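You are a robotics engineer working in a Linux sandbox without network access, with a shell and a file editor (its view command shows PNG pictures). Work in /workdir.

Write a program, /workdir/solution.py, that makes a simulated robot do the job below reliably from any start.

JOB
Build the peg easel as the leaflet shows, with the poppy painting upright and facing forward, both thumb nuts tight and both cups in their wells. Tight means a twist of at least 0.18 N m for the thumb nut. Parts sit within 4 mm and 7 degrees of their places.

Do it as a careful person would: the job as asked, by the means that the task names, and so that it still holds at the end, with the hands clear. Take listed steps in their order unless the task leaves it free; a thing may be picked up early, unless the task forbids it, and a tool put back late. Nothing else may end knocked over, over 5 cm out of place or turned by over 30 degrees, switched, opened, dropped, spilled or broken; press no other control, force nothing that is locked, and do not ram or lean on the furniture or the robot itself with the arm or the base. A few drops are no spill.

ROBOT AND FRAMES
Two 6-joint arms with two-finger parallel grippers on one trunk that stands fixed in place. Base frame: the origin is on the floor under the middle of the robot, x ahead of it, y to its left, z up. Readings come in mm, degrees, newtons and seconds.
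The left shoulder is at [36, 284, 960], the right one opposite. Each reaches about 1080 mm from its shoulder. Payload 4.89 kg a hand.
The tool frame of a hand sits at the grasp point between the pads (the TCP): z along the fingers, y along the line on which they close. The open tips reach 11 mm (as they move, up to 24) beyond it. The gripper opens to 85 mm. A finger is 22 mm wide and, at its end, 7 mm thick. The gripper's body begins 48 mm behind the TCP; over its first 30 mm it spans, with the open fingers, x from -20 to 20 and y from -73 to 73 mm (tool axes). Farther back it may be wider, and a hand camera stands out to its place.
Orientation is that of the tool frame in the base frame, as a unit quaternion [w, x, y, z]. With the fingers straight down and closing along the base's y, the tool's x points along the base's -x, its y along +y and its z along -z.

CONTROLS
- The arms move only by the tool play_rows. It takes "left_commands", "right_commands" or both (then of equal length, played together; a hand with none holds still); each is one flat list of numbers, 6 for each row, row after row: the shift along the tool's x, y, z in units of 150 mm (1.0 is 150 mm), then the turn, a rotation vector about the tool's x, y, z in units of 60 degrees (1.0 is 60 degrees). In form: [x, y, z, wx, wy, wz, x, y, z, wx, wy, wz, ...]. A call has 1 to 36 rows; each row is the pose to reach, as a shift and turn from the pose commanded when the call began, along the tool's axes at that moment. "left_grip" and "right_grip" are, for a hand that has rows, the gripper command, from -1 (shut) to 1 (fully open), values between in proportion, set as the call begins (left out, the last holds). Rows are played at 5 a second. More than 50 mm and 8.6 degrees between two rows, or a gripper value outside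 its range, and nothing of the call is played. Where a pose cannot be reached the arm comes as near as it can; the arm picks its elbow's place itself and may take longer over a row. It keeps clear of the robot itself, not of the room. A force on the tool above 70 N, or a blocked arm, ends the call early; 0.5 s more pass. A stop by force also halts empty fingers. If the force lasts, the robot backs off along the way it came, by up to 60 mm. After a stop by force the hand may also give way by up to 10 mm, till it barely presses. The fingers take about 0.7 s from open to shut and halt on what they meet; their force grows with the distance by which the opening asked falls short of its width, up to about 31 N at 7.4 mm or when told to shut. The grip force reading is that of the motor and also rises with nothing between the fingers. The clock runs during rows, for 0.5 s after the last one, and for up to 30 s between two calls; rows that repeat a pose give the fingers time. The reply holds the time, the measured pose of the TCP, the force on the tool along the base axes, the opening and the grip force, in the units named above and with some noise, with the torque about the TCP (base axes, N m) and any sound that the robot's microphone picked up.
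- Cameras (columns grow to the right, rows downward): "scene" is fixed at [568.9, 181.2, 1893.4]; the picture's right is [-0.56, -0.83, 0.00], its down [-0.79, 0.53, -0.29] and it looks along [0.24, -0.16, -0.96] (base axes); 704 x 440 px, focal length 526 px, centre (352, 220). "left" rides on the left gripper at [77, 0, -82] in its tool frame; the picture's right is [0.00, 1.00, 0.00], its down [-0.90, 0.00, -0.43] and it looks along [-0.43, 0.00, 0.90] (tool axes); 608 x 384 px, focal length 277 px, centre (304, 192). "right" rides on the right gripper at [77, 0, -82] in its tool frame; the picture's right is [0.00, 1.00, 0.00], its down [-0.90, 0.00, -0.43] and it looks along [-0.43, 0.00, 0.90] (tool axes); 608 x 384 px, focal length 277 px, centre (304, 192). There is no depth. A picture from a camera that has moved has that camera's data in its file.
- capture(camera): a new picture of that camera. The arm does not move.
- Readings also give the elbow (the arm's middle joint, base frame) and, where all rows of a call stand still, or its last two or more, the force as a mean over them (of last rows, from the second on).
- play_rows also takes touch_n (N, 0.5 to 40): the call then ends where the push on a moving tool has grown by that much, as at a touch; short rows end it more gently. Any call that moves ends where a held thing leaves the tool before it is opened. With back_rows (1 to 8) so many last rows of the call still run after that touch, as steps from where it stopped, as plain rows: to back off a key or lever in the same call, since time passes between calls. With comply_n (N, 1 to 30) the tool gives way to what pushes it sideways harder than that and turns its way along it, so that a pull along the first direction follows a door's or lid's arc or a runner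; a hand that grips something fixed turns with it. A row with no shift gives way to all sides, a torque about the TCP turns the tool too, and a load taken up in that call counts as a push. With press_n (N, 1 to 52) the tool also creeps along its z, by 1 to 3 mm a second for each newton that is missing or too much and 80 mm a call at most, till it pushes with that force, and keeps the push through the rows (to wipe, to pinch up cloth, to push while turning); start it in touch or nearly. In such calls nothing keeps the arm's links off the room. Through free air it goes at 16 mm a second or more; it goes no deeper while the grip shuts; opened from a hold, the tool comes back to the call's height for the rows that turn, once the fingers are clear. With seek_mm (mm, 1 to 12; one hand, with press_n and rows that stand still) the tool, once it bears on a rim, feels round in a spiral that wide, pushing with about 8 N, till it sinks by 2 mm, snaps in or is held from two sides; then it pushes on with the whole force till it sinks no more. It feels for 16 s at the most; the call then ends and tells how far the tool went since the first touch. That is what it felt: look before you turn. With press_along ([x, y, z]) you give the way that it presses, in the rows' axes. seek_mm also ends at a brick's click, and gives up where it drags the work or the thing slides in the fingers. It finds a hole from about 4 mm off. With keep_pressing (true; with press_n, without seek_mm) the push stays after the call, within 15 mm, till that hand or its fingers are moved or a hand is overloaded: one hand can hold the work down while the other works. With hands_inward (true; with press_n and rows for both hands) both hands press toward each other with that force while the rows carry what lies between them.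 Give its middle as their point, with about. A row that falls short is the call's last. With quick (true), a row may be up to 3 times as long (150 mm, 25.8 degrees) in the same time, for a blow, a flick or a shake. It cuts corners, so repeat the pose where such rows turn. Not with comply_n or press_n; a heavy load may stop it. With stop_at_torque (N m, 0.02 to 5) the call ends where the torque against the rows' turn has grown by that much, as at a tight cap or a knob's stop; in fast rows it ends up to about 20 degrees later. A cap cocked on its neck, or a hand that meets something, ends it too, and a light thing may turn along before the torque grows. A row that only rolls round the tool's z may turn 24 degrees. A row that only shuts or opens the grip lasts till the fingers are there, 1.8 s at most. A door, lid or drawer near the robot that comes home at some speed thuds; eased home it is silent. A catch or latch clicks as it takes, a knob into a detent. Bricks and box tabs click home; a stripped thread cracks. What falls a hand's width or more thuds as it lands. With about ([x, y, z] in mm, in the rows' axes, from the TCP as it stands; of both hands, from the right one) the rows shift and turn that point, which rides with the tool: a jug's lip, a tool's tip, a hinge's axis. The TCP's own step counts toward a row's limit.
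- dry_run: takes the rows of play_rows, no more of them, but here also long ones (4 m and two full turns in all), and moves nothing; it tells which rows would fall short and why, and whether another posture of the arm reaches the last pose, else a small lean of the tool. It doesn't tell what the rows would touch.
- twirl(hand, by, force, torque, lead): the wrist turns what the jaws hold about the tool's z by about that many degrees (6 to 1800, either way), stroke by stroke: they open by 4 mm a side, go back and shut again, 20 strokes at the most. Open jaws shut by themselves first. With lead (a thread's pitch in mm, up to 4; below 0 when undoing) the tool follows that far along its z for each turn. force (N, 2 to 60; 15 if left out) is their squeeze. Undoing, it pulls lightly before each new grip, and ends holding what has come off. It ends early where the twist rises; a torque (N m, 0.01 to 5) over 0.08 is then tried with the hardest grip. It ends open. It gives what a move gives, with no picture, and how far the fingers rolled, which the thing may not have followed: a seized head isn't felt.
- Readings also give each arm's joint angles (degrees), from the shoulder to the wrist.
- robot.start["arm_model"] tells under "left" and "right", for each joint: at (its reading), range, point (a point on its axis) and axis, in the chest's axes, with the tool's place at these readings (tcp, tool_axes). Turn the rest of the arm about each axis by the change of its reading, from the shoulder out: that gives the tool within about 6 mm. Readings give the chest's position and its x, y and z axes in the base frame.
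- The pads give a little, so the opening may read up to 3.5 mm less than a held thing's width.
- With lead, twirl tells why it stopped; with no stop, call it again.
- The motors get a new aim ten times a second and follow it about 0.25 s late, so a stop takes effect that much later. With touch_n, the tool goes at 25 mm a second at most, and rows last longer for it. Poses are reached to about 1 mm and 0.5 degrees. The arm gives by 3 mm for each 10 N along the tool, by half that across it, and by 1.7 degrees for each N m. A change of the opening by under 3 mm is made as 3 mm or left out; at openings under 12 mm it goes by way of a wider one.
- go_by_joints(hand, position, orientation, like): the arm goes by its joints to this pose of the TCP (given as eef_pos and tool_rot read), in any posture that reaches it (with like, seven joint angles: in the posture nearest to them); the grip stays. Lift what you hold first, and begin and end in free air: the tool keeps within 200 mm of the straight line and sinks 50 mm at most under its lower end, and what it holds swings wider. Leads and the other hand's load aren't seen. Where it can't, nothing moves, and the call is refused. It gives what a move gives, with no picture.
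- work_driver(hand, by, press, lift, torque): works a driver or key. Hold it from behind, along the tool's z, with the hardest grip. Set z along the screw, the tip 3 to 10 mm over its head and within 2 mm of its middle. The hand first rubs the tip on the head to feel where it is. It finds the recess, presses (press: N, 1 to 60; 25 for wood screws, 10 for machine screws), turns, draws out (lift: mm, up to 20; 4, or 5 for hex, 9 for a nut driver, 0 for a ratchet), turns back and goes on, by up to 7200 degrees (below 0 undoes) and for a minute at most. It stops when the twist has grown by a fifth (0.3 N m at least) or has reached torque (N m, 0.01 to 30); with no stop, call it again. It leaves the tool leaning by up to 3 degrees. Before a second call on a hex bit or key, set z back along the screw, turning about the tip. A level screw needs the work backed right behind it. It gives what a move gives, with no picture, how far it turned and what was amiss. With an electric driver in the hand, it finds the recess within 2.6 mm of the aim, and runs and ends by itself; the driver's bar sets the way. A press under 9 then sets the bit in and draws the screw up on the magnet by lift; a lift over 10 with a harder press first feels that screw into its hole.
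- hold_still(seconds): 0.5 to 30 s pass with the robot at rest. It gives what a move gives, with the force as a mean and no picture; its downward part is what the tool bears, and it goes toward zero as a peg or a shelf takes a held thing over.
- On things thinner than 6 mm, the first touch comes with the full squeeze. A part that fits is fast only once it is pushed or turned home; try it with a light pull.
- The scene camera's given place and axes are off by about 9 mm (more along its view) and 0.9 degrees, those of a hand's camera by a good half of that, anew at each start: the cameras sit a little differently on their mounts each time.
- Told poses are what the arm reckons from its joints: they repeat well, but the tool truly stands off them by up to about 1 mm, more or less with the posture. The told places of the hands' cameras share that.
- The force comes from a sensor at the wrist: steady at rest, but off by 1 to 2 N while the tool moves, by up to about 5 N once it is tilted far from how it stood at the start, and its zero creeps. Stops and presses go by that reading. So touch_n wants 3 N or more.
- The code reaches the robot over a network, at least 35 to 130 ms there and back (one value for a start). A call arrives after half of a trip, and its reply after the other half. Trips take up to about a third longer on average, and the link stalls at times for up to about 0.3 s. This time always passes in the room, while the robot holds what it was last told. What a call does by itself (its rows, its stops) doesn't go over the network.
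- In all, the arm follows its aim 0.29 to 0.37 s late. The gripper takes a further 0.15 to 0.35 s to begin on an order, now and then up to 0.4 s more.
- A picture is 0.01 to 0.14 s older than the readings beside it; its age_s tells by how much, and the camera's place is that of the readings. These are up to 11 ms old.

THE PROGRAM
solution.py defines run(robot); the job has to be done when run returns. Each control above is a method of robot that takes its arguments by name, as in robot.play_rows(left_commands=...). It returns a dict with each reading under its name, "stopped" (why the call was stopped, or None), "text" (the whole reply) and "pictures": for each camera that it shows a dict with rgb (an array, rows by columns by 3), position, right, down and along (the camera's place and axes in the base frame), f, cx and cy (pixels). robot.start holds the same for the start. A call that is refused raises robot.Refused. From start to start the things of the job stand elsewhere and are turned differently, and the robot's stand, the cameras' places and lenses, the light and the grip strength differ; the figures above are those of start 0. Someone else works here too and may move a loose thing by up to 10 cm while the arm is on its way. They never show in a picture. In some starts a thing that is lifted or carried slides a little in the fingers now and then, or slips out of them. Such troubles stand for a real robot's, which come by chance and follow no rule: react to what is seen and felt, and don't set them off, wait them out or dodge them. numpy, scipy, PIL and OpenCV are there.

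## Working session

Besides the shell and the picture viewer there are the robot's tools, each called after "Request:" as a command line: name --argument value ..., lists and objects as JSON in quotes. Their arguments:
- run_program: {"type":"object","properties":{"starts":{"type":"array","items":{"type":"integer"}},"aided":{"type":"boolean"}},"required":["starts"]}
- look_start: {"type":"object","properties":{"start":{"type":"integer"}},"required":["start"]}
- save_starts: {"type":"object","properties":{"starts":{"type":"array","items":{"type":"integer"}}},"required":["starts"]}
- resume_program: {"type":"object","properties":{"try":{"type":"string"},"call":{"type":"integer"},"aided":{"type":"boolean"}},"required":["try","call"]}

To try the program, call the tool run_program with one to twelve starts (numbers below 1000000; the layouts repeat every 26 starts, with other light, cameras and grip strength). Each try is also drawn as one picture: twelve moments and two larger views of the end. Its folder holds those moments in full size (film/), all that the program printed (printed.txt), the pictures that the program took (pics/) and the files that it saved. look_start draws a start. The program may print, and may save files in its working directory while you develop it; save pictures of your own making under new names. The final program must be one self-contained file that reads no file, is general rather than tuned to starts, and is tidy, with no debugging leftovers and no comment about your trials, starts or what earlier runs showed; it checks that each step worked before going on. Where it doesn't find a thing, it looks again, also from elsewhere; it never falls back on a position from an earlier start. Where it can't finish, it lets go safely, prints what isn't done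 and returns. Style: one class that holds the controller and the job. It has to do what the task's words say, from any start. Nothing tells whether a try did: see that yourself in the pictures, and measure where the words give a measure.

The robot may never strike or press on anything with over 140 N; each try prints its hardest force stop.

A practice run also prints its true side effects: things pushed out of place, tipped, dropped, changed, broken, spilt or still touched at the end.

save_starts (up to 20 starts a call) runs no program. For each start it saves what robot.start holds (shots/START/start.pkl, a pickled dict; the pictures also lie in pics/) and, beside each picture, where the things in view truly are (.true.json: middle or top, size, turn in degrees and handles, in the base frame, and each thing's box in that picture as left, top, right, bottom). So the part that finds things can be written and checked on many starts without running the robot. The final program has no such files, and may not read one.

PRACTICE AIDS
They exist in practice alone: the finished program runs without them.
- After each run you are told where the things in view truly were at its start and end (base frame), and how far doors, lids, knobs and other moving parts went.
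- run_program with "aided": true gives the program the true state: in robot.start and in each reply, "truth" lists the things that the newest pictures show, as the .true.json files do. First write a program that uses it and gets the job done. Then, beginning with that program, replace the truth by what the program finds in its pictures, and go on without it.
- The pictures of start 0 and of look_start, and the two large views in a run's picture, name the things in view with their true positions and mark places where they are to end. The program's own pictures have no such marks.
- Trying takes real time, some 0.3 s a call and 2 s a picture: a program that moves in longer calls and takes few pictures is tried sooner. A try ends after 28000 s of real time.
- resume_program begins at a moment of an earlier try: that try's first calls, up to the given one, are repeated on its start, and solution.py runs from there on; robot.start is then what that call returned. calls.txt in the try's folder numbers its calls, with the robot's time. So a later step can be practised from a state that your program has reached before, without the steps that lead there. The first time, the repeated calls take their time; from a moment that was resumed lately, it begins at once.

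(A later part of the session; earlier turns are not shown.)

```bash
cd /workdir; cat src/80_job.py; cat dev/trace.py; cat dev/t1.py
```

```text
    # ------------------------------------------------------------ the job

    def task(self, model, seat, entry, tight=None, play=0.4, mouths=((0, 0, 0),), hosts=(), way=-MAST[:3, 2],
             slants=STEEP):
        """A part's seat on the base and how it gets there.

        The part goes along way; entry and tight tell how far before the seat it first meets the easel and where its
        mouths (points of the part) have to be right within play. hosts are the sides of the uprights that take it.
        """
        return Record(model=model, seat=seat, entry=entry, tight=tight or entry, play=play, hosts=hosts, way=way,
                      mouths=np.array(mouths, float), slants=slants, depths=(2, 16) if slants is LEVEL else (2,),
                      yaw=-90 if model is UPRIGHT or model is PEG else 90, twin=EYE, part=None, fast=False, done=False)

    def leaflet(self):
        """The tasks in the order of the leaflet."""
        feet, both = MAST @ shift(z=-SOCKET_DEPTH), (-1, 1)

        def pair(y, z):
            return [(-60, y, z), (60, y, z)]

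        return ([self.task(UPRIGHT, feet @ shift(-60 * sign), SOCKET_DEPTH) for sign in both]
                + [self.task(PEG, feet @ shift(-60 * sign, -8, 56) @ turn("x", 90), 26, mouths=[(0, 0, -26)],
                             hosts=[-sign], way=MAST[:3, 1]) for sign in both]
                + [self.task(LEDGE, feet @ shift(0, -11, 63.5), 206.5, 176.5, 0.5, pair(11, 0), both, slants=LEVEL),
                   self.task(PAINTING, feet @ shift(0, -17, 83.5), 15, 10, 0.7, pair(0, 0)),
                   self.task(HOLDER, feet @ shift(0, -11, 204.5), 65.5, 26.5, 0.6, pair(11, 9), both, slants=LEVEL),
                   self.task(RAIL, feet @ shift(z=240), 30, 30, 0.6, pair(0, 0), both, slants=LEVEL)]
                + [self.task(NUT, feet @ shift(60 * sign, 0, 256), 14, hosts=[sign], slants=LEVEL) for sign in both]
                + [self.task(CUP, shift(45 * sign, -78.5, 20), 10, way=-UP) for sign in both])

    def stand(self, task):
        """Where the base is worked on: between the boards, near the table's edge and away from the next long part.

        With its front away from the robot, it is turned a little so that the nearer arm gets round to the wells.
        """
        x, y = self.table.near + 118, np.mean([board.pose[1, 3] for board in self.all_of(BOARD)])
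        yaw = task.yaw + 1.5 * np.degrees(np.arctan2(y, x)) * (task.yaw > 0)
        aside = 25 * np.sign(y - self.middle(self.all_of(UPRIGHT if task.yaw < 0 else LEDGE)[0])[1])
        points, places = carry(inverse(self.base.pose), self.cloud(self.base)), []
        for ahead, left in product(range(0, 60, 10), range(-40, 41, 4)):
            pose = shift(x + ahead, y + left, self.table.height) @ turn("z", yaw)
            room = self.room_among(dots(carry(pose, points)), self.family(self.base), 10)
            places.append((2 * ahead + abs(left - aside) - 20 * room, len(places), pose))
        return min(places)[2]

    def let_go(self, task, keep):
        """Frees the hands, unless keep lets one hold on to its part."""
        for side in SIDES:
            thing, self.aim[side] = self.held[side], self.tool(side)
            if not thing:
                continue
            if thing is self.base:
                flat = frame(np.r_[thing.pose[:2, 3], self.table.height], UP, thing.pose[:3, 1] * [1, 1, 0])
                if self.still_holds(side):
                    self.set_down(side, flat)
                else:
                    self.draw_back(side, thing.width + 12)
                thing.pose = flat
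            elif self.still_holds(side):
                self.withdraw(side, task)
                if not keep:
                    self.put_away(side)
            else:
                height, misses = self.offsets(task, thing.pose)
                if height < task.entry + 30 and length(misses).max() < 8:
                    self.release(side, task, 0.0)
                else:
                    self.lose(thing)
                self.draw_back(side, thing.width + 12)

    def recover(self, task, keep):
        """After a setback: frees the hands and looks where things are."""
        self.let_go(task, keep)
        for side in SIDES:
            if not self.held[side]:
                self.park(side)
        self.inspect(self.base, self.free_hand(self.base))
        while self.lost:
            self.find_again(self.lost[-1])
            self.lost.pop()

    def review(self):
        """Looks the easel over, and takes up again the tasks whose parts are no longer in place."""
        tasks = [task for task in self.tasks if task.done]
        if not tasks:
            return
        points = self.cloud(self.base)[::6]
        pictures = [picture for side in SIDES for picture in self.look_at(side, points, 340, 1, (35, 50))]
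        self.fit_easel(pictures)
        for task in tasks:
            thing = task.part
            shown = max([self.in_sight(p, carry(self.where(thing), thing.model.cloud), thing).mean() for p in pictures] + [0])
            if shown > 0.5 and self.likeness(pictures, thing) < 0.6 * thing.model.enough:
                task.done = bool(self.examine(task)) and self.is_home(task)

    def do(self, task):
        """Sets the base right for a task and mounts its part, unless an earlier task turns out to need doing again."""
        if self.site is None or apart(self.base.pose, self.site)[0] > 35 or task.yaw != self.yaw:
            self.set_base(task)
        if self.next_task() is task:
            self.install(task)
            task.done = True

    def set_base(self, task):
        self.let_go(task, keep=False)
        self.move_base(self.stand(task))
        self.site, self.yaw = self.base.pose, task.yaw
        self.review()

    def next_task(self):
        """The first task that is open, unless other kinds of parts have been built over its place."""
        tasks = self.tasks[[task.done for task in self.tasks].index(False):] if self.undone() else []
        return tasks[0] if tasks and all(t.model is tasks[0].model for t in tasks if t.done) else None

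    def undone(self):
        return [task.model.name for task in self.tasks if not task.done]

    def persist(self, step, task):
        """Does a step, and does it again after each setback."""
        for attempt in range(8):
            try:
                self.doubt = min(max(attempt - 1, 0), 3)
                if attempt:
                    self.recover(task, keep=attempt % 2)
                return step(task)
            except Setback as setback:
                print(f"Setback: {setback}.")
        raise Setback("too many setbacks")

    def build(self):
        self.take_stock()
        for _ in range(2 * len(self.tasks)):
            task = self.next_task()
            if task is None:
                break
            self.persist(self.do, task)
            if not self.undone():
                self.persist(lambda _: self.review(), task)

    def run(self):
        for step in (self.build, lambda: self.let_go(self.next_task(), keep=False), *(lambda s=s: self.park(s) for s in SIDES)):
            try:
                step()
            except Setback as setback:
                print(f"Cannot go on: {setback}.")
        print("Not done: " + ", ".join(self.undone()) if self.undone() else "The easel is built.")


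def run(robot):
    EaselBuilder(robot).run()


# ======== development tracer
import pickle, time, os, traceback
np.set_printoptions(precision=2, suppress=True, linewidth=200)
COUNT = [0, 0]
KEEP = []; T0 = time.time()
def log(*a):
    with open('log.txt', 'a') as f: print(f"[{COUNT[0]}]", *a, file=f)
_print = print
def print(*a, **k):
    if not k: log('PRINT', *a)
    _print(*a, **k)
_call = EaselBuilder.call
def call(self, control, **k):
    COUNT[0] += 1
    r = _call(self, control, **k)
    if control == 'capture': COUNT[1] += 1
    extra = {a: (np.round(v, 2).tolist() if not isinstance(v, (str, bool)) else v) for a, v in k.items() if 'commands' not in a and a != 'camera'}
    side = 'left' if 'left_commands' in k or k.get('hand') == 'left' else 'right'
    sound = [l for l in r['text'].split('\n') if 'sound' in l.lower() or 'heard' in l.lower()]
    if control != 'capture' and control != 'hold_still' and (r.get('stopped') or sound or any('grip' not in a for a in extra) or extra.get(side + '_grip') == -1):
        log('   ', side[0], control if control != 'play_rows' else '', extra, 'pos', np.array(self.reading[side + '_eef_pos']), 'F', np.array(self.reading[side + '_force']), 'T', np.array(self.reading[side + '_torque']),
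            'gap', self.reading[side + '_finger_gap'], (r.get('stopped') or '').replace('the force on the tool changed by as much as was asked','TOUCH').split('; the commanded')[0][:250], *sound, {a: v for a, v in r.items() if not a.startswith(('left_', 'right_', 'chest', 'pictures', 'truth', 'text', 'stopped', 'left j', 'right j')) and a != 't'} or '')
    return r
EaselBuilder.call = call
def wrap(name, before=None, after=None):
    f = getattr(EaselBuilder, name)
    def g(self, *a, **k):
        if before: before(self, *a, **k)
        try: r = f(self, *a, **k)
        except Setback as e:
            if not getattr(e, 'told', 0): e.told = 1; log('SETBACK in', name, ':', e)
            raise
        if after: after(self, r, *a, **k)
        return r
    setattr(EaselBuilder, name, g)
def overlay(b, p, things, scale=2):
    o = cv2.resize(p.rgb, None, fx=scale, fy=scale, interpolation=cv2.INTER_CUBIC)
    for t in things:
        m = b.match(p, t, 2.5)
        if m:
            for u, n, f, w in zip(m.pixels, m.normals, m.offsets, m.weights):
                cv2.circle(o, tuple(np.int32((u - n * f + .5) * scale)), 1, (0, 0, 255) if abs(f) < 1 and w > .3 else (255, 0, 255), -1)
    return o
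def snap(b, pics, things, tag):
    if pics: cv2.imwrite(f'o{COUNT[0]:04d}_{tag}.jpg', np.hstack([overlay(b, p, things) for p in pics[:3]])[..., ::-1], [1, 85])
def slim(pics): return [Record(**{**vars(p), 'layers': {}}) for p in pics]
def state(b): return {k: v for k, v in vars(b).items() if k != 'robot'}
ALL_MODELS = [BASE, UPRIGHT, LEDGE, HOLDER, RAIL, PAINTING, PEG, NUT, CUP, BLOCK, BOARD, RACK]
class Pk(pickle.Pickler):
    def persistent_id(self, o): return next((m.name for m in ALL_MODELS if m is o), None)
class Un(pickle.Unpickler):
    def persistent_load(self, n): return next(m for m in ALL_MODELS if m.name == n)
def checkpoint(b, tag, extra=None):
    with open(f'c{COUNT[0]:04d}_{tag}.pkl', 'wb') as f: Pk(f).dump((state(b), COUNT[0], extra))
def restore(b, path):
    st, COUNT[0], extra = Un(open(path, 'rb')).load(); vars(b).update(st); return extra
def yaw_of(T): return np.degrees(np.arctan2(T[1, 0], T[0, 0]))
def told(b, t): return f"{t.model.name} {b.middle(t)} yaw {yaw_of(b.where(t)):.1f} tilt {angle(b.where(t)[:3, 2], UP):.1f}"
wrap('take_stock', after=lambda b, r: (log('stock', b.table, [untwist(b.mount[s]) for s in SIDES]), checkpoint(b, 'stock')))
wrap('inspect', after=lambda b, r, t, s: (log('inspect', s, told(b, t), 'like', round(b.likeness(r, t), 2), len(r)), snap(b, r, [t], 'inspect_' + t.model.name)))
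wrap('find_again', before=lambda b, t: log('FIND AGAIN', told(b, t)), after=lambda b, r, t: log('  found', told(b, t)))
wrap('grasp', before=lambda b, t, p, pics: log('grasp', p.side, t.model.name, 'cost', round(p.cost, 1), 'open', p.opening, 'tip', carry(p.grasp.pose, [0, 0, tip(p.grasp.width)]), 'z', p.grasp.pose[:3, 2], 'x', p.grasp.pose[:3, 0], 'DETOUR' * hasattr(p, 'place')))
_cap = EaselBuilder.capture
def capture(self, side):
    p = _cap(self, side); KEEP.append(p); del KEEP[:-4]; return p
EaselBuilder.capture = capture
G0 = {}
wrap('measure_grip', before=lambda b, s: G0.update(g=b.held[s].grip), after=lambda b, r, s: (log('  grip', 'like', round(r, 2), 'change', untwist(shift(z=-12) @ b.held[s].grip @ inverse(G0['g']) @ shift(z=12))), snap(b, KEEP[-1:], [b.held[s]], 'grip')))
def fe0(b, pics, part=None):
    G0.update(g=part and (part.grip if part.seat is None else part.seat), b=b.base.pose)
    if KEEP_FITS and (part or not any(b.held.values())): checkpoint(b, 'fit', (slim(pics), part))
def fe1(b, r, pics, part=None):
    if part is None and any(b.held.values()): return
    ups = [t for t in b.all_of(UPRIGHT) if t.seat is not None]; h = [part] if part else []
    ch = '' if not part else untwist(shift(z=-12) @ part.grip @ inverse(G0['g']) @ shift(z=12)) if part.seat is None else untwist(inverse(part.meant) @ part.seat)
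    log('  fit base', untwist(inverse(G0['b']) @ b.base.pose), 'part', ch, 'like', np.array([[b.likeness([p], t) for p in pics] for t in [b.base] + h]).ravel(),
        'tops', *[(inverse(MAST)[:3, :3] @ (carry(t.seat, [0, 0, 240]) - carry(t.meant, [0, 0, 240]))).round(1) for t in ups])
    snap(b, pics, b.family(b.base) + h, 'fit')
KEEP_FITS = False
wrap('fit_easel', fe0, fe1)
for n in ('travel', 'fetch', 'bring', 'move_base', 'align'): wrap(n)
def tr(b, *names):
    for t in b.reading.get('truth', []):
        if any(n in t['name'] for n in names) and 'board' not in t['name'] and 'leaflet' not in t['name']: log('    TRUE', t['name'], t['centre'], t['yaw'], t['tilt'], 'on mast', carry(inverse(b.base.pose @ MAST @ shift(z=-SOCKET_DEPTH)), t['centre']).round(1))

wrap('fit_grip', before=lambda b, s, P: G0.update(g2=b.held[s].grip), after=lambda b, r, s, P: len(P) > 1 and log('  grip2', 'like', round(r, 2), 'change', untwist(shift(z=-12) @ b.held[s].grip @ inverse(G0['g2']) @ shift(z=12))))
def pl1(b, r, side, poses, gap=None, **k):
    if not r and not k and apart(b.tool(side), b.aim[side])[0] > 3: log('  SHORT', side, b.aim[side][:3, 3], apart(b.tool(side), b.aim[side]), *[l for l in b.reading['text'].split('\n') if 'row ' in l])
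wrap('play', after=pl1)

def al1(b, r, side, task):
    log('  aligned', untwist(inverse(b.base.pose @ b.seat_of(task, task.twin, task.tight + 4)) @ b.held[side].pose))
wrap('align', after=al1)
wrap('advance', after=lambda b, r, side, task, *a, **k: log('  left', round(b.height_left(side, task), 1)))
wrap('enter', after=lambda b, r, side, task, feel: log('  entered', r, round(b.height_left(side, task), 1)))
def ex1(b, r, task):
    if r:
        h, m = b.offsets(task, b.where(task.part))
        log('EXAMINED', task.model.name, 'like', round(b.likeness(r, task.part), 2), 'height', round(h, 1), 'miss', length(m).round(1), 'lean', round(angle(task.part.seat[:3, 2], task.part.meant[:3, 2]), 1), 'HOME' if b.is_home(task) else 'not home'); snap(b, r, b.family(b.base), 'examine')
    else: log('EXAMINED', task.model.name, 'GONE'); snap(b, KEEP[-3:], b.family(b.base), 'examine')
    tr(b, task.model.name)
wrap('examine', after=ex1)
wrap('install', before=lambda b, task: (log('=== install', task.model.name, 't', b.reading['t'], 'real', round(time.time() - T0)), checkpoint(b, 'install')))
wrap('move_base', before=lambda b, goal: (log('=== move base'), checkpoint(b, 'move')))
wrap('recover', before=lambda b, task, keep: checkpoint(b, 'recover'))
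for n in ('observe', 'put_away', 'lay_down', 'take_hold_again', 'tighten', 'check_hold'): wrap(n)

wrap('survey', before=lambda b, jitter: log('survey; known', [t.model.name for t in b.things]))
wrap('review', before=lambda b: log('review'), after=lambda b, r: (log('reviewed', [t.done for t in b.tasks]), snap(b, KEEP[-2:], b.family(b.base), 'review')))
wrap('run', after=lambda b, r: log('END t', b.reading['t'], 'real', round(time.time() - T0), 'pics', COUNT[1]))

def look(b,side,task,twin,*n):
    P=[b.capture(side), b.capture(OTHER[side])]; b.fit_easel(P,b.held[side]); log('left',b.height_left(side,task,twin)); tr(b,*n)
def run(robot):
    b=EaselBuilder(robot); side,twin=restore(b,'/workdir/runs/014_start0/c0479_brought.pkl')
    task=b.top_tasks()[4]; t=b.held[side]
    b.advance(side,task,twin,0,4,step=1); look(b,side,task,twin,'nut')
    b.press(side,task,5); look(b,side,task,twin,'nut')
    for k in range(6):
        r=b.call('twirl',hand=side,by=720,force=15,torque=0.25,lead=0.8); print({a:v for a,v in r.items() if not a.startswith(('left','right','chest','pictures','truth','text'))}); 
        if k==0: print(r['text'])
        log('left',b.height_left(side,task,twin)); b.capture(side); b.capture(OTHER[side]); tr(b,'nut')
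```

```bash
cd /workdir; cat src/20_arm.py
```

```text
class Setback(Exception):
    """A step did not work out."""


class EaselBuilder:
    def __init__(self, robot):
        self.robot = robot
        self.reading = dict(robot.start)
        self.random = np.random.default_rng(0)
        self.links = {side: self.measure_links(side) for side in SIDES}
        self.aim = {side: self.tool(side) for side in SIDES}
        self.mount = {side: np.eye(4) for side in SIDES}
        self.held = {side: None for side in SIDES}
        self.things, self.lost = [], []
        self.base = self.site = self.yaw = None
        self.doubt = 0
        self.tasks = self.leaflet()
        self.table = Record(height=740.0, near=None, far=None)

    # ------------------------------------------------------------ kinematics

    def measure_links(self, side):
        model = self.robot.start["arm_model"][side]
        point, across = np.array(model["point"], float), np.array(model["axis"][1], float)
        flat = point - np.outer(point @ across, across)
        down = np.array(model["tool_axes"][2], float)
        wrist = point[5] + unit(model["axis"][5]) * (unit(model["axis"][5]) @ (point[6] - point[5]))
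        return Record(root=point[0] + self.robot.start["chest position"], upper=length(flat[3] - flat[1]),
                      fore=length(flat[4] - flat[3]), offset=(wrist - point[0]) @ across,
                      wrist=length(wrist - point[5]), hand=(model["tcp"] - wrist) @ down,
                      limits=np.delete(np.array(model["range"], float), 2, axis=0))

    def solve_joints(self, side, poses):
        """Joint angles for tool poses, and how many mm of reach are to spare (negative: out of reach)."""
        arm, sign = self.links[side], SIDES[side]
        poses = np.asarray(poses)
        x, z = poses[..., :3, 0], poses[..., :3, 2]
        wrist = poses[..., :3, 3] - arm.hand * z - arm.root
        heading = np.arctan2(wrist[..., 1], wrist[..., 0])
        heading = heading - np.arcsin(np.clip(arm.offset / length(wrist[..., :2]), -1, 1))
        ahead = np.stack([np.cos(heading), np.sin(heading), 0 * heading], -1)
        across = np.cross(UP, ahead)
        link = unit(np.cross(z, across))
        end = wrist - arm.wrist * link
        out, up = (end * ahead).sum(-1), end[..., 2]
        span = np.hypot(out, up)
        elbow = np.arccos(np.clip((span ** 2 - arm.upper ** 2 - arm.fore ** 2) / (2 * arm.upper * arm.fore), -1, 1))
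        shoulder = np.arctan2(out, up) - np.arctan2(arm.fore * np.sin(elbow), arm.upper + arm.fore * np.cos(elbow))
        pitch = shoulder + elbow + np.pi / 2 - np.arctan2((link * ahead).sum(-1), link[..., 2])
        swing = np.arccos(np.clip(-sign * (z * across).sum(-1), -1, 1))
        roll = -sign * np.arctan2((np.cross(x, link) * z).sum(-1), -(link * x).sum(-1))
        joints = np.degrees(np.stack([-sign * heading, shoulder, elbow, pitch, swing, roll], -1))
        joints[..., 3] = (joints[..., 3] + 75) % 360 - 75
        allowed = ((joints > arm.limits[:, 0] + 2.5) & (joints < arm.limits[:, 1] - 2.5)).all(-1)
        allowed &= (np.sin(swing) > 0.4) & (joints[..., 3] > 25) & (joints[..., 2] < 145)
        return joints, np.where(allowed, arm.upper + arm.fore - span - 3, -99.0)

    def skeleton(self, side, joints):
        """The tool's poses at these joint angles, and the ends of the arm's links."""
        arm, sign = self.links[side], SIDES[side]
        heading, shoulder, elbow, pitch, swing, roll = np.radians(joints).T[..., None]
        ahead = np.cos(heading) * [1, 0, 0] - sign * np.sin(heading) * [0, 1, 0]
        across = np.cos(heading) * [0, 1, 0] + sign * np.sin(heading) * [1, 0, 0]
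        upper, fore, link, normal = (np.sin(a) * ahead + np.cos(a) * UP for a in (
            shoulder, shoulder + elbow, shoulder + elbow - pitch + np.pi / 2, shoulder + elbow - pitch + np.pi))
        bend = arm.root + arm.upper * upper
        end = bend + arm.fore * fore
        knuckle = end + arm.offset * across
        z = np.sin(swing) * normal - sign * np.cos(swing) * across
        out = np.cos(swing) * normal + sign * np.sin(swing) * across
        x, y = -np.cos(roll) * link - np.sin(roll) * out, sign * (np.cos(roll) * out - np.sin(roll) * link)
        poses = np.tile(EYE, z.shape[:-1] + (1, 1))
        poses[..., :3, :] = np.stack([x, y, z, knuckle + arm.wrist * link + arm.hand * z], -1)
        return poses, np.stack([arm.root + 0 * bend, bend, end, knuckle, knuckle + arm.wrist * link], -2)

    def arm_balls(self, side, pose):
        """Balls that fill the arm behind the hand."""
        ends = self.skeleton(side, self.solve_joints(side, pose)[0])[1]
        return np.c_[ARM_BALLS[:, :5] @ ends, ARM_BALLS[:, 5]]

    # ------------------------------------------------------------ readings and calls

    def tool(self, side):
        pose = shift(*self.reading[side + "_eef_pos"])
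        pose[:3, :3] = Rotation.from_quat(np.roll(self.reading[side + "_tool_rot"], -1)).as_matrix()
        return pose

    def gap(self, side):
        return float(np.clip(self.reading[side + "_finger_gap"], 0, 85))

    def force(self, side):
        return np.array(self.reading[side + "_force"], float)

    def call(self, control, **arguments):
        try:
            reply = getattr(self.robot, control)(**arguments)
        except self.robot.Refused as refusal:
            raise Setback(f"{control} was refused: {refusal}") from None
        self.reading.update(reply)
        for side, thing in self.held.items():
            if thing:
                thing.pose = self.tool(side) @ thing.grip
        return reply

    def play(self, side, poses, gap=None, **options):
        """Plays tool poses as rows, in as many calls as it takes; tells why it stopped, if it did."""
        poses = list(poses)
        if gap is not None:
            options[side + "_grip"] = float(np.clip(gap / 42.5 - 1, -1, 1))
        while poses:
            rows = np.array([untwist(inverse(self.aim[side]) @ pose) for pose in poses[:36]])
            too_far = np.flatnonzero(length(rows[:, 3:]) > 100)
            rows = rows[:too_far[0]] if len(too_far) else rows
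            commands = (rows / [150, 150, 150, 60, 60, 60]).ravel().tolist()
            reply = self.call("play_rows", **{side + "_commands": commands}, **options)
            self.aim[side], poses = poses[len(rows) - 1], poses[len(rows):]
            short = "out of reach" in reply["text"] and max(apart(self.tool(side), self.aim[side])) > 2
            if reply["stopped"] or short or "press_n" in options or "comply_n" in options:
                self.aim[side] = self.tool(side)
            if reply["stopped"]:
                return reply["stopped"]
            if short:
                raise Setback(f"the {side} hand fell short of its goal")
        return None

    def line(self, side, goal, step=25.0, **options):
        """Moves the tool straight to goal, by step mm a row."""
        self.make_way(side, [goal])
        start = self.aim[side]
        way = untwist(inverse(start) @ goal)
        count = int(np.ceil(max(length(way[:3]) / step, length(way[3:]) / min(step / 3, 6), 0.5)))
        return self.play(side, [start @ twist(way * (k + 1) / count) for k in range(count)], **options)

    def ease(self, side, free):
        """Takes the push off a tool that has given way under it; free is the force that it read without a push."""
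        tool = self.tool(side)
        push = (self.force(side) - free) @ tool[:3, :3]
        self.aim[side] = tool
        if length(push) > 4:
            self.aim[side] = tool @ shift(*-push * COMPLIANCE)
            self.play(side, [tool] * 2)
            self.aim[side] = self.tool(side)

    def set_gap(self, side, gap):
        if gap == 0 or abs(gap - self.gap(side)) > 3:
            self.play(side, [self.aim[side]] * 2, gap)

    # ------------------------------------------------------------ clearance and free moves

    def body(self, side, pose, gap, load=None):
        """Balls that fill an arm with its tool at pose, and points of its load (a model and its grip)."""
        hand = hand_balls(round(gap))
        balls = [np.c_[carry(pose, hand[:, :3]), hand[:, 3]], self.arm_balls(side, pose)]
        if load:
            balls.append(dots(carry(pose @ load[1], load[0])))
        return np.vstack(balls)

    def load(self, side):
        thing = self.held[side]
        return thing and (carry(inverse(thing.pose), self.cloud(thing)), thing.grip)

    def family(self, thing):
        """A thing with all that is mounted on it."""
        return [thing] + [t for t in self.things if t.seat is not None and thing.model is BASE]

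    def cloud(self, thing):
        return np.vstack([carry(self.where(t), t.model.cloud) for t in self.family(thing)])

    def where(self, thing):
        return thing.pose if thing.seat is None else self.base.pose @ thing.seat

    def room(self, balls, without=(), ground=1):
        """The least distance of balls from the things, the leaflet and (times ground) the table and its boards."""
        centres, radii = balls[:, :3], balls[:, 3]
        height = centres[:, 2] - self.table.height
        before = np.maximum(self.table.near - centres[:, 0], 0) if self.table.near else 0
        least = ground * (np.where(before > 0, np.hypot(np.maximum(height, 0), before), height) - radii).min()
        if self.table.far:
            behind = (self.table.far + 0.55 * height - centres[:, 0]) * 0.87 - radii
            least = min(least, np.maximum(behind, height - 290 - radii).min())
        return self.room_among(balls, without, least, ground)

    def room_among(self, balls, without, least=50.0, ground=1):
        """The least distance of balls from the things, if it is under least."""
        centres, radii = balls[:, :3], balls[:, 3]
        for thing in self.things:
            if any(thing is t for t in without):
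                continue
            pose = self.where(thing)
            near = length(centres - carry(pose, thing.model.middle)) - radii - thing.model.radius < least
            if near.any():
                for place, half, is_rod in thing.model.solids:
                    gap = (distances(centres[near], pose @ place, half, is_rod) - radii[near]).min()
                    least = min(least, gap * (ground if thing.model is BOARD else 1))
        return least

    def other_arm(self, side, pose=None):
        """Balls for the other arm and its load, where it is or with its tool at pose."""
        other = OTHER[side]
        balls = self.body(other, self.aim[other] if pose is None else pose, self.gap(other), self.load(other))
        return balls[(balls[:, 3] > 10) | (np.arange(len(balls)) % 4 == 0)]

    def between(self, balls, other):
        """The least distance between the balls of two arms, less the berth that the robot gives to its big links."""
        some = balls[(balls[:, 3] > 10) | (np.arange(len(balls)) % 4 == 0)]
        mine, its = (radii + np.clip(2 * (radii - 42), 0, 30) for radii in (some[:, 3], other[:, 3]))
        return (length(some[:, None, :3] - other[:, :3]) - mine[:, None] - its).min()

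    def free_room(self, side, pose, other, gap=None):
        """The clearance of an arm and what it holds from everything else."""
        balls = self.body(side, pose, self.gap(side) if gap is None else gap, self.load(side))
        return min(self.between(balls, other) - 15, self.room(balls, self.family(self.held[side]) if self.held[side] else ()))

    def arm_room(self, side, poses):
        """How far an arm stays from the other one with its tool at these poses."""
        other = self.other_arm(side)
        return min(self.between(self.body(side, pose, self.gap(side), self.load(side)), other) for pose in poses)

    def make_way(self, side, poses):
        """Sends the other arm aside if this one would come too near to it at one of these poses."""
        if self.arm_room(side, poses) < 10 and not self.park(OTHER[side]) and self.arm_room(side, poses) < 0:
            raise Setback("the arms block each other")

    def joint_leg(self, side, a, b, step):
        """Tool poses from joints a to joints b, easing in and out."""
        rough = self.skeleton(side, np.linspace(a, b, 9))[0]
        shifts = length(np.diff(rough[:, :3, 3], axis=0))
        turns = np.degrees(np.arccos(np.clip(((rough[1:, :3, :3] * rough[:-1, :3, :3]).sum((1, 2)) - 1) / 2, -1, 1)))
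        count = int(np.ceil(8 * max(shifts.max() / step, turns.max() / min(step / 5, 7), 1 / 8)))
        speeds = np.r_[0.35, 0.7, np.ones(count - 1), 0.7, 0.35]
        return self.skeleton(side, a + np.outer(np.cumsum(speeds) / speeds.sum(), b - a))[0]

    def corners(self, side, start, goal):
        """Poses by way of which the tool might get round what stands between start and goal."""
        a, b = self.solve_joints(side, [start, goal])[0]
        poses = [shift(z=h) @ pose @ shift(x, 0, -z) for pose in (start, goal)
                 for x, z, h in ((0, 45, 0), (0, 100, 0), (0, 90, 80), (50, 70, 0))]
        middles = list(self.skeleton(side, np.linspace(a, b, 5)[1:-1])[0])
        rests = [self.rest_pose(side) @ turn("z", roll) for roll in (0, 90, -90)]
        for pose in [start, goal] + middles + rests:
            inward = unit((self.links[side].root - pose[:3, 3]) * [1, 1, 0])
            moves = (50, 0), (120, 0), (200, 0), (280, 0), (110, 70), (200, 70), (290, 70), (260, 160), (40, 150)
            poses += [shift(*h * UP + d * inward) @ pose for h, d in moves]
        return poses

    def route(self, side, goal, margin=6):
        """Joint angles of the corners of a clear way to goal, or None. A load stays low and over the table if it can."""
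        start, other, thing = self.aim[side], self.other_arm(side), self.held[side]
        ends = [self.free_room(side, pose, other) for pose in (start, goal)]
        if self.solve_joints(side, goal)[1] < 0 or ends[1] < 0:
            return None

        def is_clear(pose):
            gone = length(pose[:3, 3] - [start[:3, 3], goal[:3, 3]])
            wanted = min(margin, *(0.8 * np.minimum(ends, 15) - 1 + margin / 130 * gone + 0.2 * np.minimum(ends, 0)))
            return self.free_room(side, pose, other) >= wanted

        def is_open(a, b):
            poses = self.joint_leg(side, a, b, 22)
            return all(is_clear(poses[k]) for k in sorted(range(len(poses)), key=lambda k: -((k + 1) & -(k + 1))))

        joints = self.solve_joints(side, [start, goal])[0]
        if is_open(*joints):
            return joints
        poses = self.corners(side, start, goal)
        poses = [start, goal] + [p for p, spare in zip(poses, self.solve_joints(side, poses)[1]) if spare > 0 and is_clear(p)]
        joints = self.solve_joints(side, poses)[0]
        costs = length((joints[:, None] - joints) * [1, 1, 0.6, 0.4, 0.4, 0.3]) + 4
        if thing:
            x, _, z = np.array([carry(pose @ thing.grip, thing.model.middle) for pose in poses]).T
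            costs += np.clip(self.table.near + 50 - x, 0, 60) + 0.03 * (z - self.table.height)
        tried = set()
        while len(tried) < 300:
            before = dijkstra(costs, indices=0, return_predecessors=True)[1]
            if before[1] < 0:
                return None
            way = [1]
            while way[0]:
                way.insert(0, before[way[0]])
            for leg in [leg for leg in zip(way, way[1:]) if leg not in tried]:
                tried.add(leg)
                if not is_open(*joints[list(leg)]):
                    costs[leg] = np.inf
                    break
            else:
                return joints[way]
        return None

    def travel(self, side, goal, gap=None):
        """Takes the tool to goal by a clear way, sending the other arm aside if need be."""
        if gap is not None and gap < self.gap(side):
            self.set_gap(side, gap)
        for margin, aside in ((20, False), (20, not self.held[OTHER[side]]), (6, False), (6, True)):
            if aside:
                self.park_other(side)
            way = self.route(side, goal, margin)
            if way is not None:
                break
        else:
            raise Setback(f"no clear way for the {side} hand")
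        self.follow(side, way)
        if gap is not None:
            self.set_gap(side, gap)

    def follow(self, side, way):
        """Moves an arm through the corners of a route."""
        for a, b in zip(way, way[1:]):
            stopped = self.play(side, self.joint_leg(side, a, b, 28 if self.held[side] else 42))
            if stopped:
                raise Setback(f"the {side} arm was stopped: {stopped}")
            miss = apart(self.tool(side), self.aim[side])[0]
            if miss > 2:
                meant, self.aim[side] = self.aim[side], self.tool(side)
                if miss > 15 or self.line(side, meant, step=8):
                    raise Setback(f"the {side} hand fell short of its goal")

    def rest_pose(self, side):
        return shift(500, 470 * SIDES[side], self.table.height + 300) @ DOWN

    def park(self, side):
        """Takes an arm aside; tells whether it is there."""
        goal = self.rest_pose(side)
        if apart(self.aim[side], goal)[0] < 12:
            return True
        for margin in (20, 6):
            way = self.route(side, goal, margin)
            if way is not None:
                self.follow(side, way)
                return True
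        return False

    def park_other(self, side):
        """Takes the other arm aside, and this one first if it is in the way."""
        if not self.park(OTHER[side]) and not (self.park(side) and self.park(OTHER[side])):
            raise Setback("the arms block each other")
```

```bash
cd /workdir; cat src/70_hand.py src/60_plan.py
```

```text
    # ------------------------------------------------------------ taking and setting down

    def still_holds(self, side):
        thing = self.held[side]
        return bool(thing) and max(thing.width - 6, 1) < self.gap(side) < thing.width + 4

    def check_hold(self, side):
        if not self.still_holds(side):
            raise Setback(f"the {self.held[side].model.name} has left the fingers")

    def fit_grip(self, side, pictures):
        """Fits how a thing sits in the fingers. The hand's own picture, the first, hardly tells its depth."""
        thing = self.held[side]
        start, tries = thing.grip, []
        centre = np.array([0, 0, 12])
        ray = frame(centre, centre - LENS[:3, 3], [0, 1, 0])
        depths = (0, 3, -3, 6, -6) if len(pictures) > 1 else (0,)
        for attempt in range(len(depths) + 12):
            if attempt < len(depths):
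                slide = shift(z=depths[attempt])
            elif max(tries)[0] < thing.model.enough:
                slide = twist(self.random.normal(size=6) * [4, 0, 3 * (len(pictures) > 1), 0, 8, 0])
            else:
                break
            thing.grip = ray @ slide @ inverse(ray) @ start
            depth = 2 if len(pictures) > 1 or not thing.model.round else 0.15
            unknown = self.freedom(thing, [3, 0.4, depth, 0.7, 5 if depth > 1 else 1.5, 0.7], ray)
            self.fit(pictures, [unknown], (5, 3, 2, 1.5), slack=8 * (len(pictures) == 1))
            tries.append((self.likeness(pictures, thing), attempt, thing.grip))
        likeness, _, thing.grip = max(tries)
        thing.pose = self.aim[side] @ thing.grip
        return likeness

    def measure_grip(self, side):
        self.check_hold(side)
        return self.fit_grip(side, [self.capture(side)])

    def grasp(self, thing, plan, pictures):
        """Closes the fingers on a loose thing, after a last look that it is still there."""
        side, grasp = plan.side, plan.grasp
        thing.pose = plan.pose
        if self.arm_room(side, [plan.pose @ grasp.pose]) < 90:
            self.park_other(side)
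        self.travel(side, plan.pose @ grasp.pose @ shift(z=-60), gap=plan.opening)
        picture = self.capture(side)
        self.settle(pictures + [picture], thing)
        if self.likeness([picture], thing) < 0.6 * thing.model.enough:
            raise Setback(f"the {thing.model.name} is no longer where it was")
        tool = self.where(thing) @ grasp.pose
        self.line(side, tool @ shift(z=-26))
        if self.line(side, tool, step=5, touch_n=6) and apart(self.tool(side), tool)[0] > 2.5:
            self.line(side, tool @ shift(z=-60))
            raise Setback(f"the fingers met something on their way to the {thing.model.name}")
        self.set_gap(side, 0)
        thing.grip, thing.width, self.held[side] = inverse(grasp.pose), grasp.width, thing
        if not self.still_holds(side):
            self.draw_back(side, plan.opening)
            raise Setback(f"the fingers missed the {thing.model.name}")
        thing.pose, thing.seat = self.aim[side] @ thing.grip, None

    def take(self, thing, plan, pictures):
        self.grasp(thing, plan, pictures)
        self.line(plan.side, shift(z=40) @ self.aim[plan.side], step=12)
        self.measure_grip(plan.side)

    def draw_back(self, side, opening):
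        """Opens the fingers and draws them back."""
        self.held[side] = None
        if self.gap(side) < opening - 3:
            self.play(side, [self.aim[side]] * 5, min(opening, 85))
        if apart(self.tool(side), self.aim[side])[0] > 1.5:
            self.aim[side] = self.tool(side)
        for back in (50, 30):
            if self.solve_joints(side, self.aim[side] @ shift(z=-back))[1] > 0:
                self.line(side, self.aim[side] @ shift(z=-back), step=12)
                break

    def set_down(self, side, place):
        """Lowers what a hand holds onto place till it touches, and lets go."""
        thing = self.held[side]
        self.line(side, shift(z=6) @ place @ inverse(thing.grip), step=12)
        self.line(side, shift(z=-3) @ place @ inverse(thing.grip), step=2, touch_n=4)
        self.draw_back(side, thing.width + 12)
        thing.pose = place

    def move_base(self, goal):
        """Lifts the base a little and carries it to goal."""
        base = self.base
        for _ in range(5):
            pictures = self.inspect(base, self.free_hand(base))
            distance, turned = apart(base.pose, goal)
            if distance < 10 and turned < 4:
                return
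            plan = self.choose_carry(goal)
            if plan is None:
                raise Setback("the base cannot be carried to its place")
            self.park_other(plan.side)
            self.grasp(base, plan, pictures)
            for pose in plan.way[:1]:
                self.line(plan.side, pose @ plan.grasp.pose, step=8)
            if self.play(plan.side, [pose @ plan.grasp.pose for pose in plan.way[1:-1]]):
                raise Setback("the base was stopped on its way")
            self.set_down(plan.side, goal)
        raise Setback("the base does not stay at its place")

    def lay_down(self, side, place):
        thing = self.held[side]
        self.travel(side, shift(z=40) @ place @ inverse(thing.grip))
        self.measure_grip(side)
        self.set_down(side, place)

    def put_away(self, side):
        """Lays what a hand holds at a free place: as it lies best, or else as it hangs."""
        thing = self.held[side]
        model = thing.model
        for rest in (model.rests[0], resting(DOWN @ thing.grip, model.cloud, model.middle)):
            places = self.free_places(thing, rest, thing.pose[1, 3])[:100]
            for place, twin in product(places, model.twins[::3] if model.round else model.twins):
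                tool = place @ twin @ inverse(thing.grip)
                path = [tool, tool @ shift(z=-50), shift(z=40) @ tool]
                if tool[2, 2] < -0.5 and self.strain(side, path, thing.width + 12, [thing]) < np.inf:
                    return self.lay_down(side, place @ twin)
        raise Setback(f"there is no place to lay the {model.name}")

    def fetch(self, task):
        """Takes a part for task in a grasp that can mount it, laying it down anew first if need be; gives the hand."""
        for _ in range(6):
            things = [t for t in self.loose() if t.model is task.model]
            costs = self.seat_costs(things[0], task)
            plans = [self.choose(t, t.pose, costs) for t in things]
            thing, plan = min(zip(things, plans), key=lambda pair: pair[1].cost if pair[1] else np.inf)
            pictures = self.inspect(thing, plan.side if plan else self.free_hand(thing))
            costs = self.seat_costs(thing, task)
            plan = self.choose(thing, thing.pose, costs)
            if plan:
                self.take(thing, plan, pictures)
                return plan.side
            plan = self.choose_detour(thing, costs)
            if plan is None:
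                raise Setback(f"no grasp can take the {thing.model.name}")
            self.take(thing, plan, pictures)
            self.lay_down(plan.side, plan.place)
        raise Setback(f"the {task.model.name} cannot be brought into a fit grasp")

    # ------------------------------------------------------------ choosing grasps

    def strain(self, side, poses, gap, without=(), brush=0.0):
        """The cost of the tool passing through poses: low with room and reach to spare, infinite without.

        After setbacks the costs are shaken, so that another way gets its turn.
        """
        joints, spare = self.solve_joints(side, poses)
        if spare.min() < 3 or np.abs(np.diff(joints, axis=0)).max() > 60:
            return np.inf
        least = 40.0
        for pose in poses:
            balls = self.body(side, pose, gap)
            balls[:, 3] += 4 * (balls[:, 3] > 12)
            least = min(least, self.room(balls, without, ground=6) + brush)
            if least < 1.2:
                return np.inf
        roll = np.abs(joints[:, 5]).max()
        return 8 / least + 20 / (spare.min() + 5) + roll / 400 + max(roll - 155, 0) / 8 + self.doubt * self.random.random()

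    def pick_options(self, side, thing, pose):
        """For each grasp that can take the thing at pose: its cost, the thing's pose as a twin, and the opening."""
        options, family = {}, self.family(thing)
        for index, grasp in enumerate(thing.model.grasps):
            tools = [(pose @ twin, pose @ twin @ grasp.pose) for twin in thing.model.twins]
            tools = [pair for pair in tools if pair[1][2, 2] < -0.5 and abs(pair[1][2, 1]) < 0.8]
            for place, tool in tools:
                path = [tool, tool @ shift(z=-20), tool @ shift(z=-60), shift(z=40) @ tool]
                for margin, brush, extra in ((14, 0, 0), (7, 0, 1), (6, 2.5, 6)):
                    cost = extra + 2 * (1 + tool[2, 2]) + 2 * abs(tool[2, 1]) + grasp.cost
                    if cost < options.get(index, [np.inf])[0]:
                        cost += self.strain(side, path, grasp.width + margin, family[:1], brush)
                        if cost < options.get(index, [np.inf])[0]:
                            options[index] = (cost, place, grasp.width + margin)
        return options

    def seat_of(self, task, twin, height=0.0):
        """A part's pose on the base, height mm short of its seat, as the uprights that take it really stand."""
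        pose = shift(*-height * task.way) @ task.seat @ twin
        hosts = [t for t in self.all_of(UPRIGHT) if t.seat is not None and np.sign(t.seat[0, 3]) in task.hosts]
        if not hosts:
            return pose
        top = UPRIGHT.cloud[UPRIGHT.cloud[:, 2] > 170]
        meant, real = (np.vstack([carry(getattr(t, key), top) for t in hosts]) for key in ("meant", "seat"))
        rotation = Rotation.align_vectors(real - real.mean(0), meant - meant.mean(0))[0]
        return shift(*real.mean(0)) @ spin(rotation.as_rotvec(degrees=True)) @ shift(*-meant.mean(0)) @ pose

    def approach(self, task, twin, grip, height):
        """The tool pose that holds a part height mm short of its seat."""
        return self.base.pose @ self.seat_of(task, twin, height) @ inverse(grip)

    def stop_short(self, task, grip, width):
        """How far from its seat a part comes to a stop: a nut at its thread, a peg where the fingertips would touch."""
        if task.model is not PEG:
            return THREAD_LENGTH * (task.model is NUT)
        corners = carry(inverse(grip), [[x, 0, tip(width)] for x in (-11, 11)])
        return max(0.0, 2 - corners[:, 2].min())

    def seat_option(self, side, thing, task, grip, width):
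        """The cost of mounting a part that is held with this grip, and the twin of its seat that is easiest."""
        short = self.stop_short(task, grip, width)
        heights = np.linspace(short * (task.model is PEG), task.entry + 25, 3 + int(task.entry / 40))
        best = (np.inf, None)
        if short > 13 or task.model is NUT and angle(grip[:3, 2], -UP) > 8:
            return best
        for twin in task.model.twins:
            path = [self.approach(task, twin, grip, height) for height in heights]
            if path[0][2, 2] < 0.1:
                cost = self.strain(side, [path[0] @ shift(z=-45)] + path, width + 10, [thing])
                best = min(best, (cost, twin), key=lambda option: option[0])
        return best

    def seat_costs(self, thing, task):
        return {side: [self.seat_option(side, thing, task, inverse(grasp.pose), grasp.width)[0]
                       for grasp in thing.model.grasps] for side in SIDES}

    def choose(self, thing, pose, follow_costs):
        """The cheapest way to take a thing at pose, given what each grasp costs afterwards; None if there is none."""
        plans = [Record(cost=cost + follow_costs[side][index], side=side, grasp=thing.model.grasps[index], pose=place,
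                        opening=opening)
                 for side in SIDES if min(follow_costs[side]) < np.inf
                 for index, (cost, place, opening) in self.pick_options(side, thing, pose).items()]
        return min((plan for plan in plans if plan.cost < np.inf), key=lambda plan: plan.cost, default=None)

    def free_places(self, thing, rest, toward):
        """Poses in which a thing would rest clear of everything else; roomy ones with y near toward come first."""
        model, places, boards = thing.model, [], self.all_of(BOARD)
        window = (self.table.near + 50, -495), (self.table.near + 300, 500)
        for (x, y), yaw in product(np.dstack(self.grid(window, 45)).reshape(-1, 2),
                                   range(0, 360, 360 if model.round and abs(rest[2, 2]) > 0.99 else 45)):
            pose = shift(x, y, self.table.height) @ turn("z", yaw) @ rest
            points = carry(pose, model.cloud[::2])
            over = np.min([np.max(np.abs(carry(inverse(b.pose), points)[:, :2]) - [150, 130], axis=1) for b in boards], 0)
            if points[:, 0].min() > self.table.near + 25 and (over.min() > 6 or over.max() < -12):
                lift = BOARD_THICKNESS * (over.max() < 0)
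                room = self.room_among(dots(points + lift * UP), [thing] + boards, 40)
                if room > 12:
                    remote = abs(x - self.table.near - 110) + 0.6 * abs(y - toward)
                    places.append((remote / 10 - room, len(places), shift(z=lift) @ pose))
        return [place[2] for place in sorted(places)]

    def choose_detour(self, thing, seat_costs):
        """A way to take a thing and a place to lay it that lead on to a grasp that can mount it; None if there is none."""
        model = thing.model
        now = {side: self.pick_options(side, thing, thing.pose) for side in SIDES}
        useful = {(side, k) for side in SIDES for k, cost in enumerate(seat_costs[side]) if cost < np.inf}
        stops = [Record(place=place, options=None) for rest in model.lays for toward in (thing.pose[1, 3], 0)
                 for place in self.free_places(thing, rest, toward)[:24]]
        for _ in range(3 * any(now.values())):
            further = set()
            for stop in stops:
                stop.options = stop.options or {side: self.pick_options(side, thing, stop.place) for side in SIDES}
                grasps = {(side, k) for side in SIDES for k in stop.options[side]}
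                if grasps & useful:
                    further |= grasps
                    shared = [(now[side][k][0] + stop.options[side][k][0], side, k) for side, k in grasps if k in now[side]]
                    if shared:
                        cost, side, k = min(shared)
                        return Record(cost=cost, side=side, grasp=model.grasps[k], pose=now[side][k][1],
                                      opening=now[side][k][2], place=stop.options[side][k][1])
            useful |= further
        return None

    def choose_carry(self, goal):
        """A hand, a grasp and a low way by which the base gets to goal; None if there is none."""
        base, plans = self.base, []
        family = self.family(base)
        points = carry(inverse(base.pose), self.cloud(base))
        rotation = untwist(inverse(base.pose) @ goal)[5]
        ways = []
        for yaw in (rotation, rotation - 360 * np.sign(rotation))[:1 + (abs(rotation) > 150)]:
            for lift, early in product((14, 28, 48), (1, 0.5, 2)):
                steps = np.linspace(0, 1, 6 + int(abs(yaw) / 8))
                way = [shift(*(goal - base.pose)[:3, 3] * t ** early + lift * UP) @ base.pose @ turn("z", yaw * t)
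                       for t in steps]
                if min(self.room(dots(carry(pose, points)), family) for pose in way) > 6:
                    ways.append(way + [goal])
                    break
        for side, way in product(SIDES, ways):
            for index, (cost, _, opening) in self.pick_options(side, base, base.pose).items():
                grasp = BASE.grasps[index]
                path = [pose @ grasp.pose for pose in way] + [goal @ grasp.pose @ shift(z=-60)]
                start, base.pose = base.pose, goal
                cost += self.strain(side, path[-3:], opening, family[:1])
                base.pose = start
                cost += self.strain(side, path, opening, family)
                plans.append(Record(cost=cost, side=side, grasp=grasp, pose=base.pose, opening=opening, way=way))
        return min((plan for plan in plans if plan.cost < np.inf), key=lambda plan: plan.cost, default=None)
```

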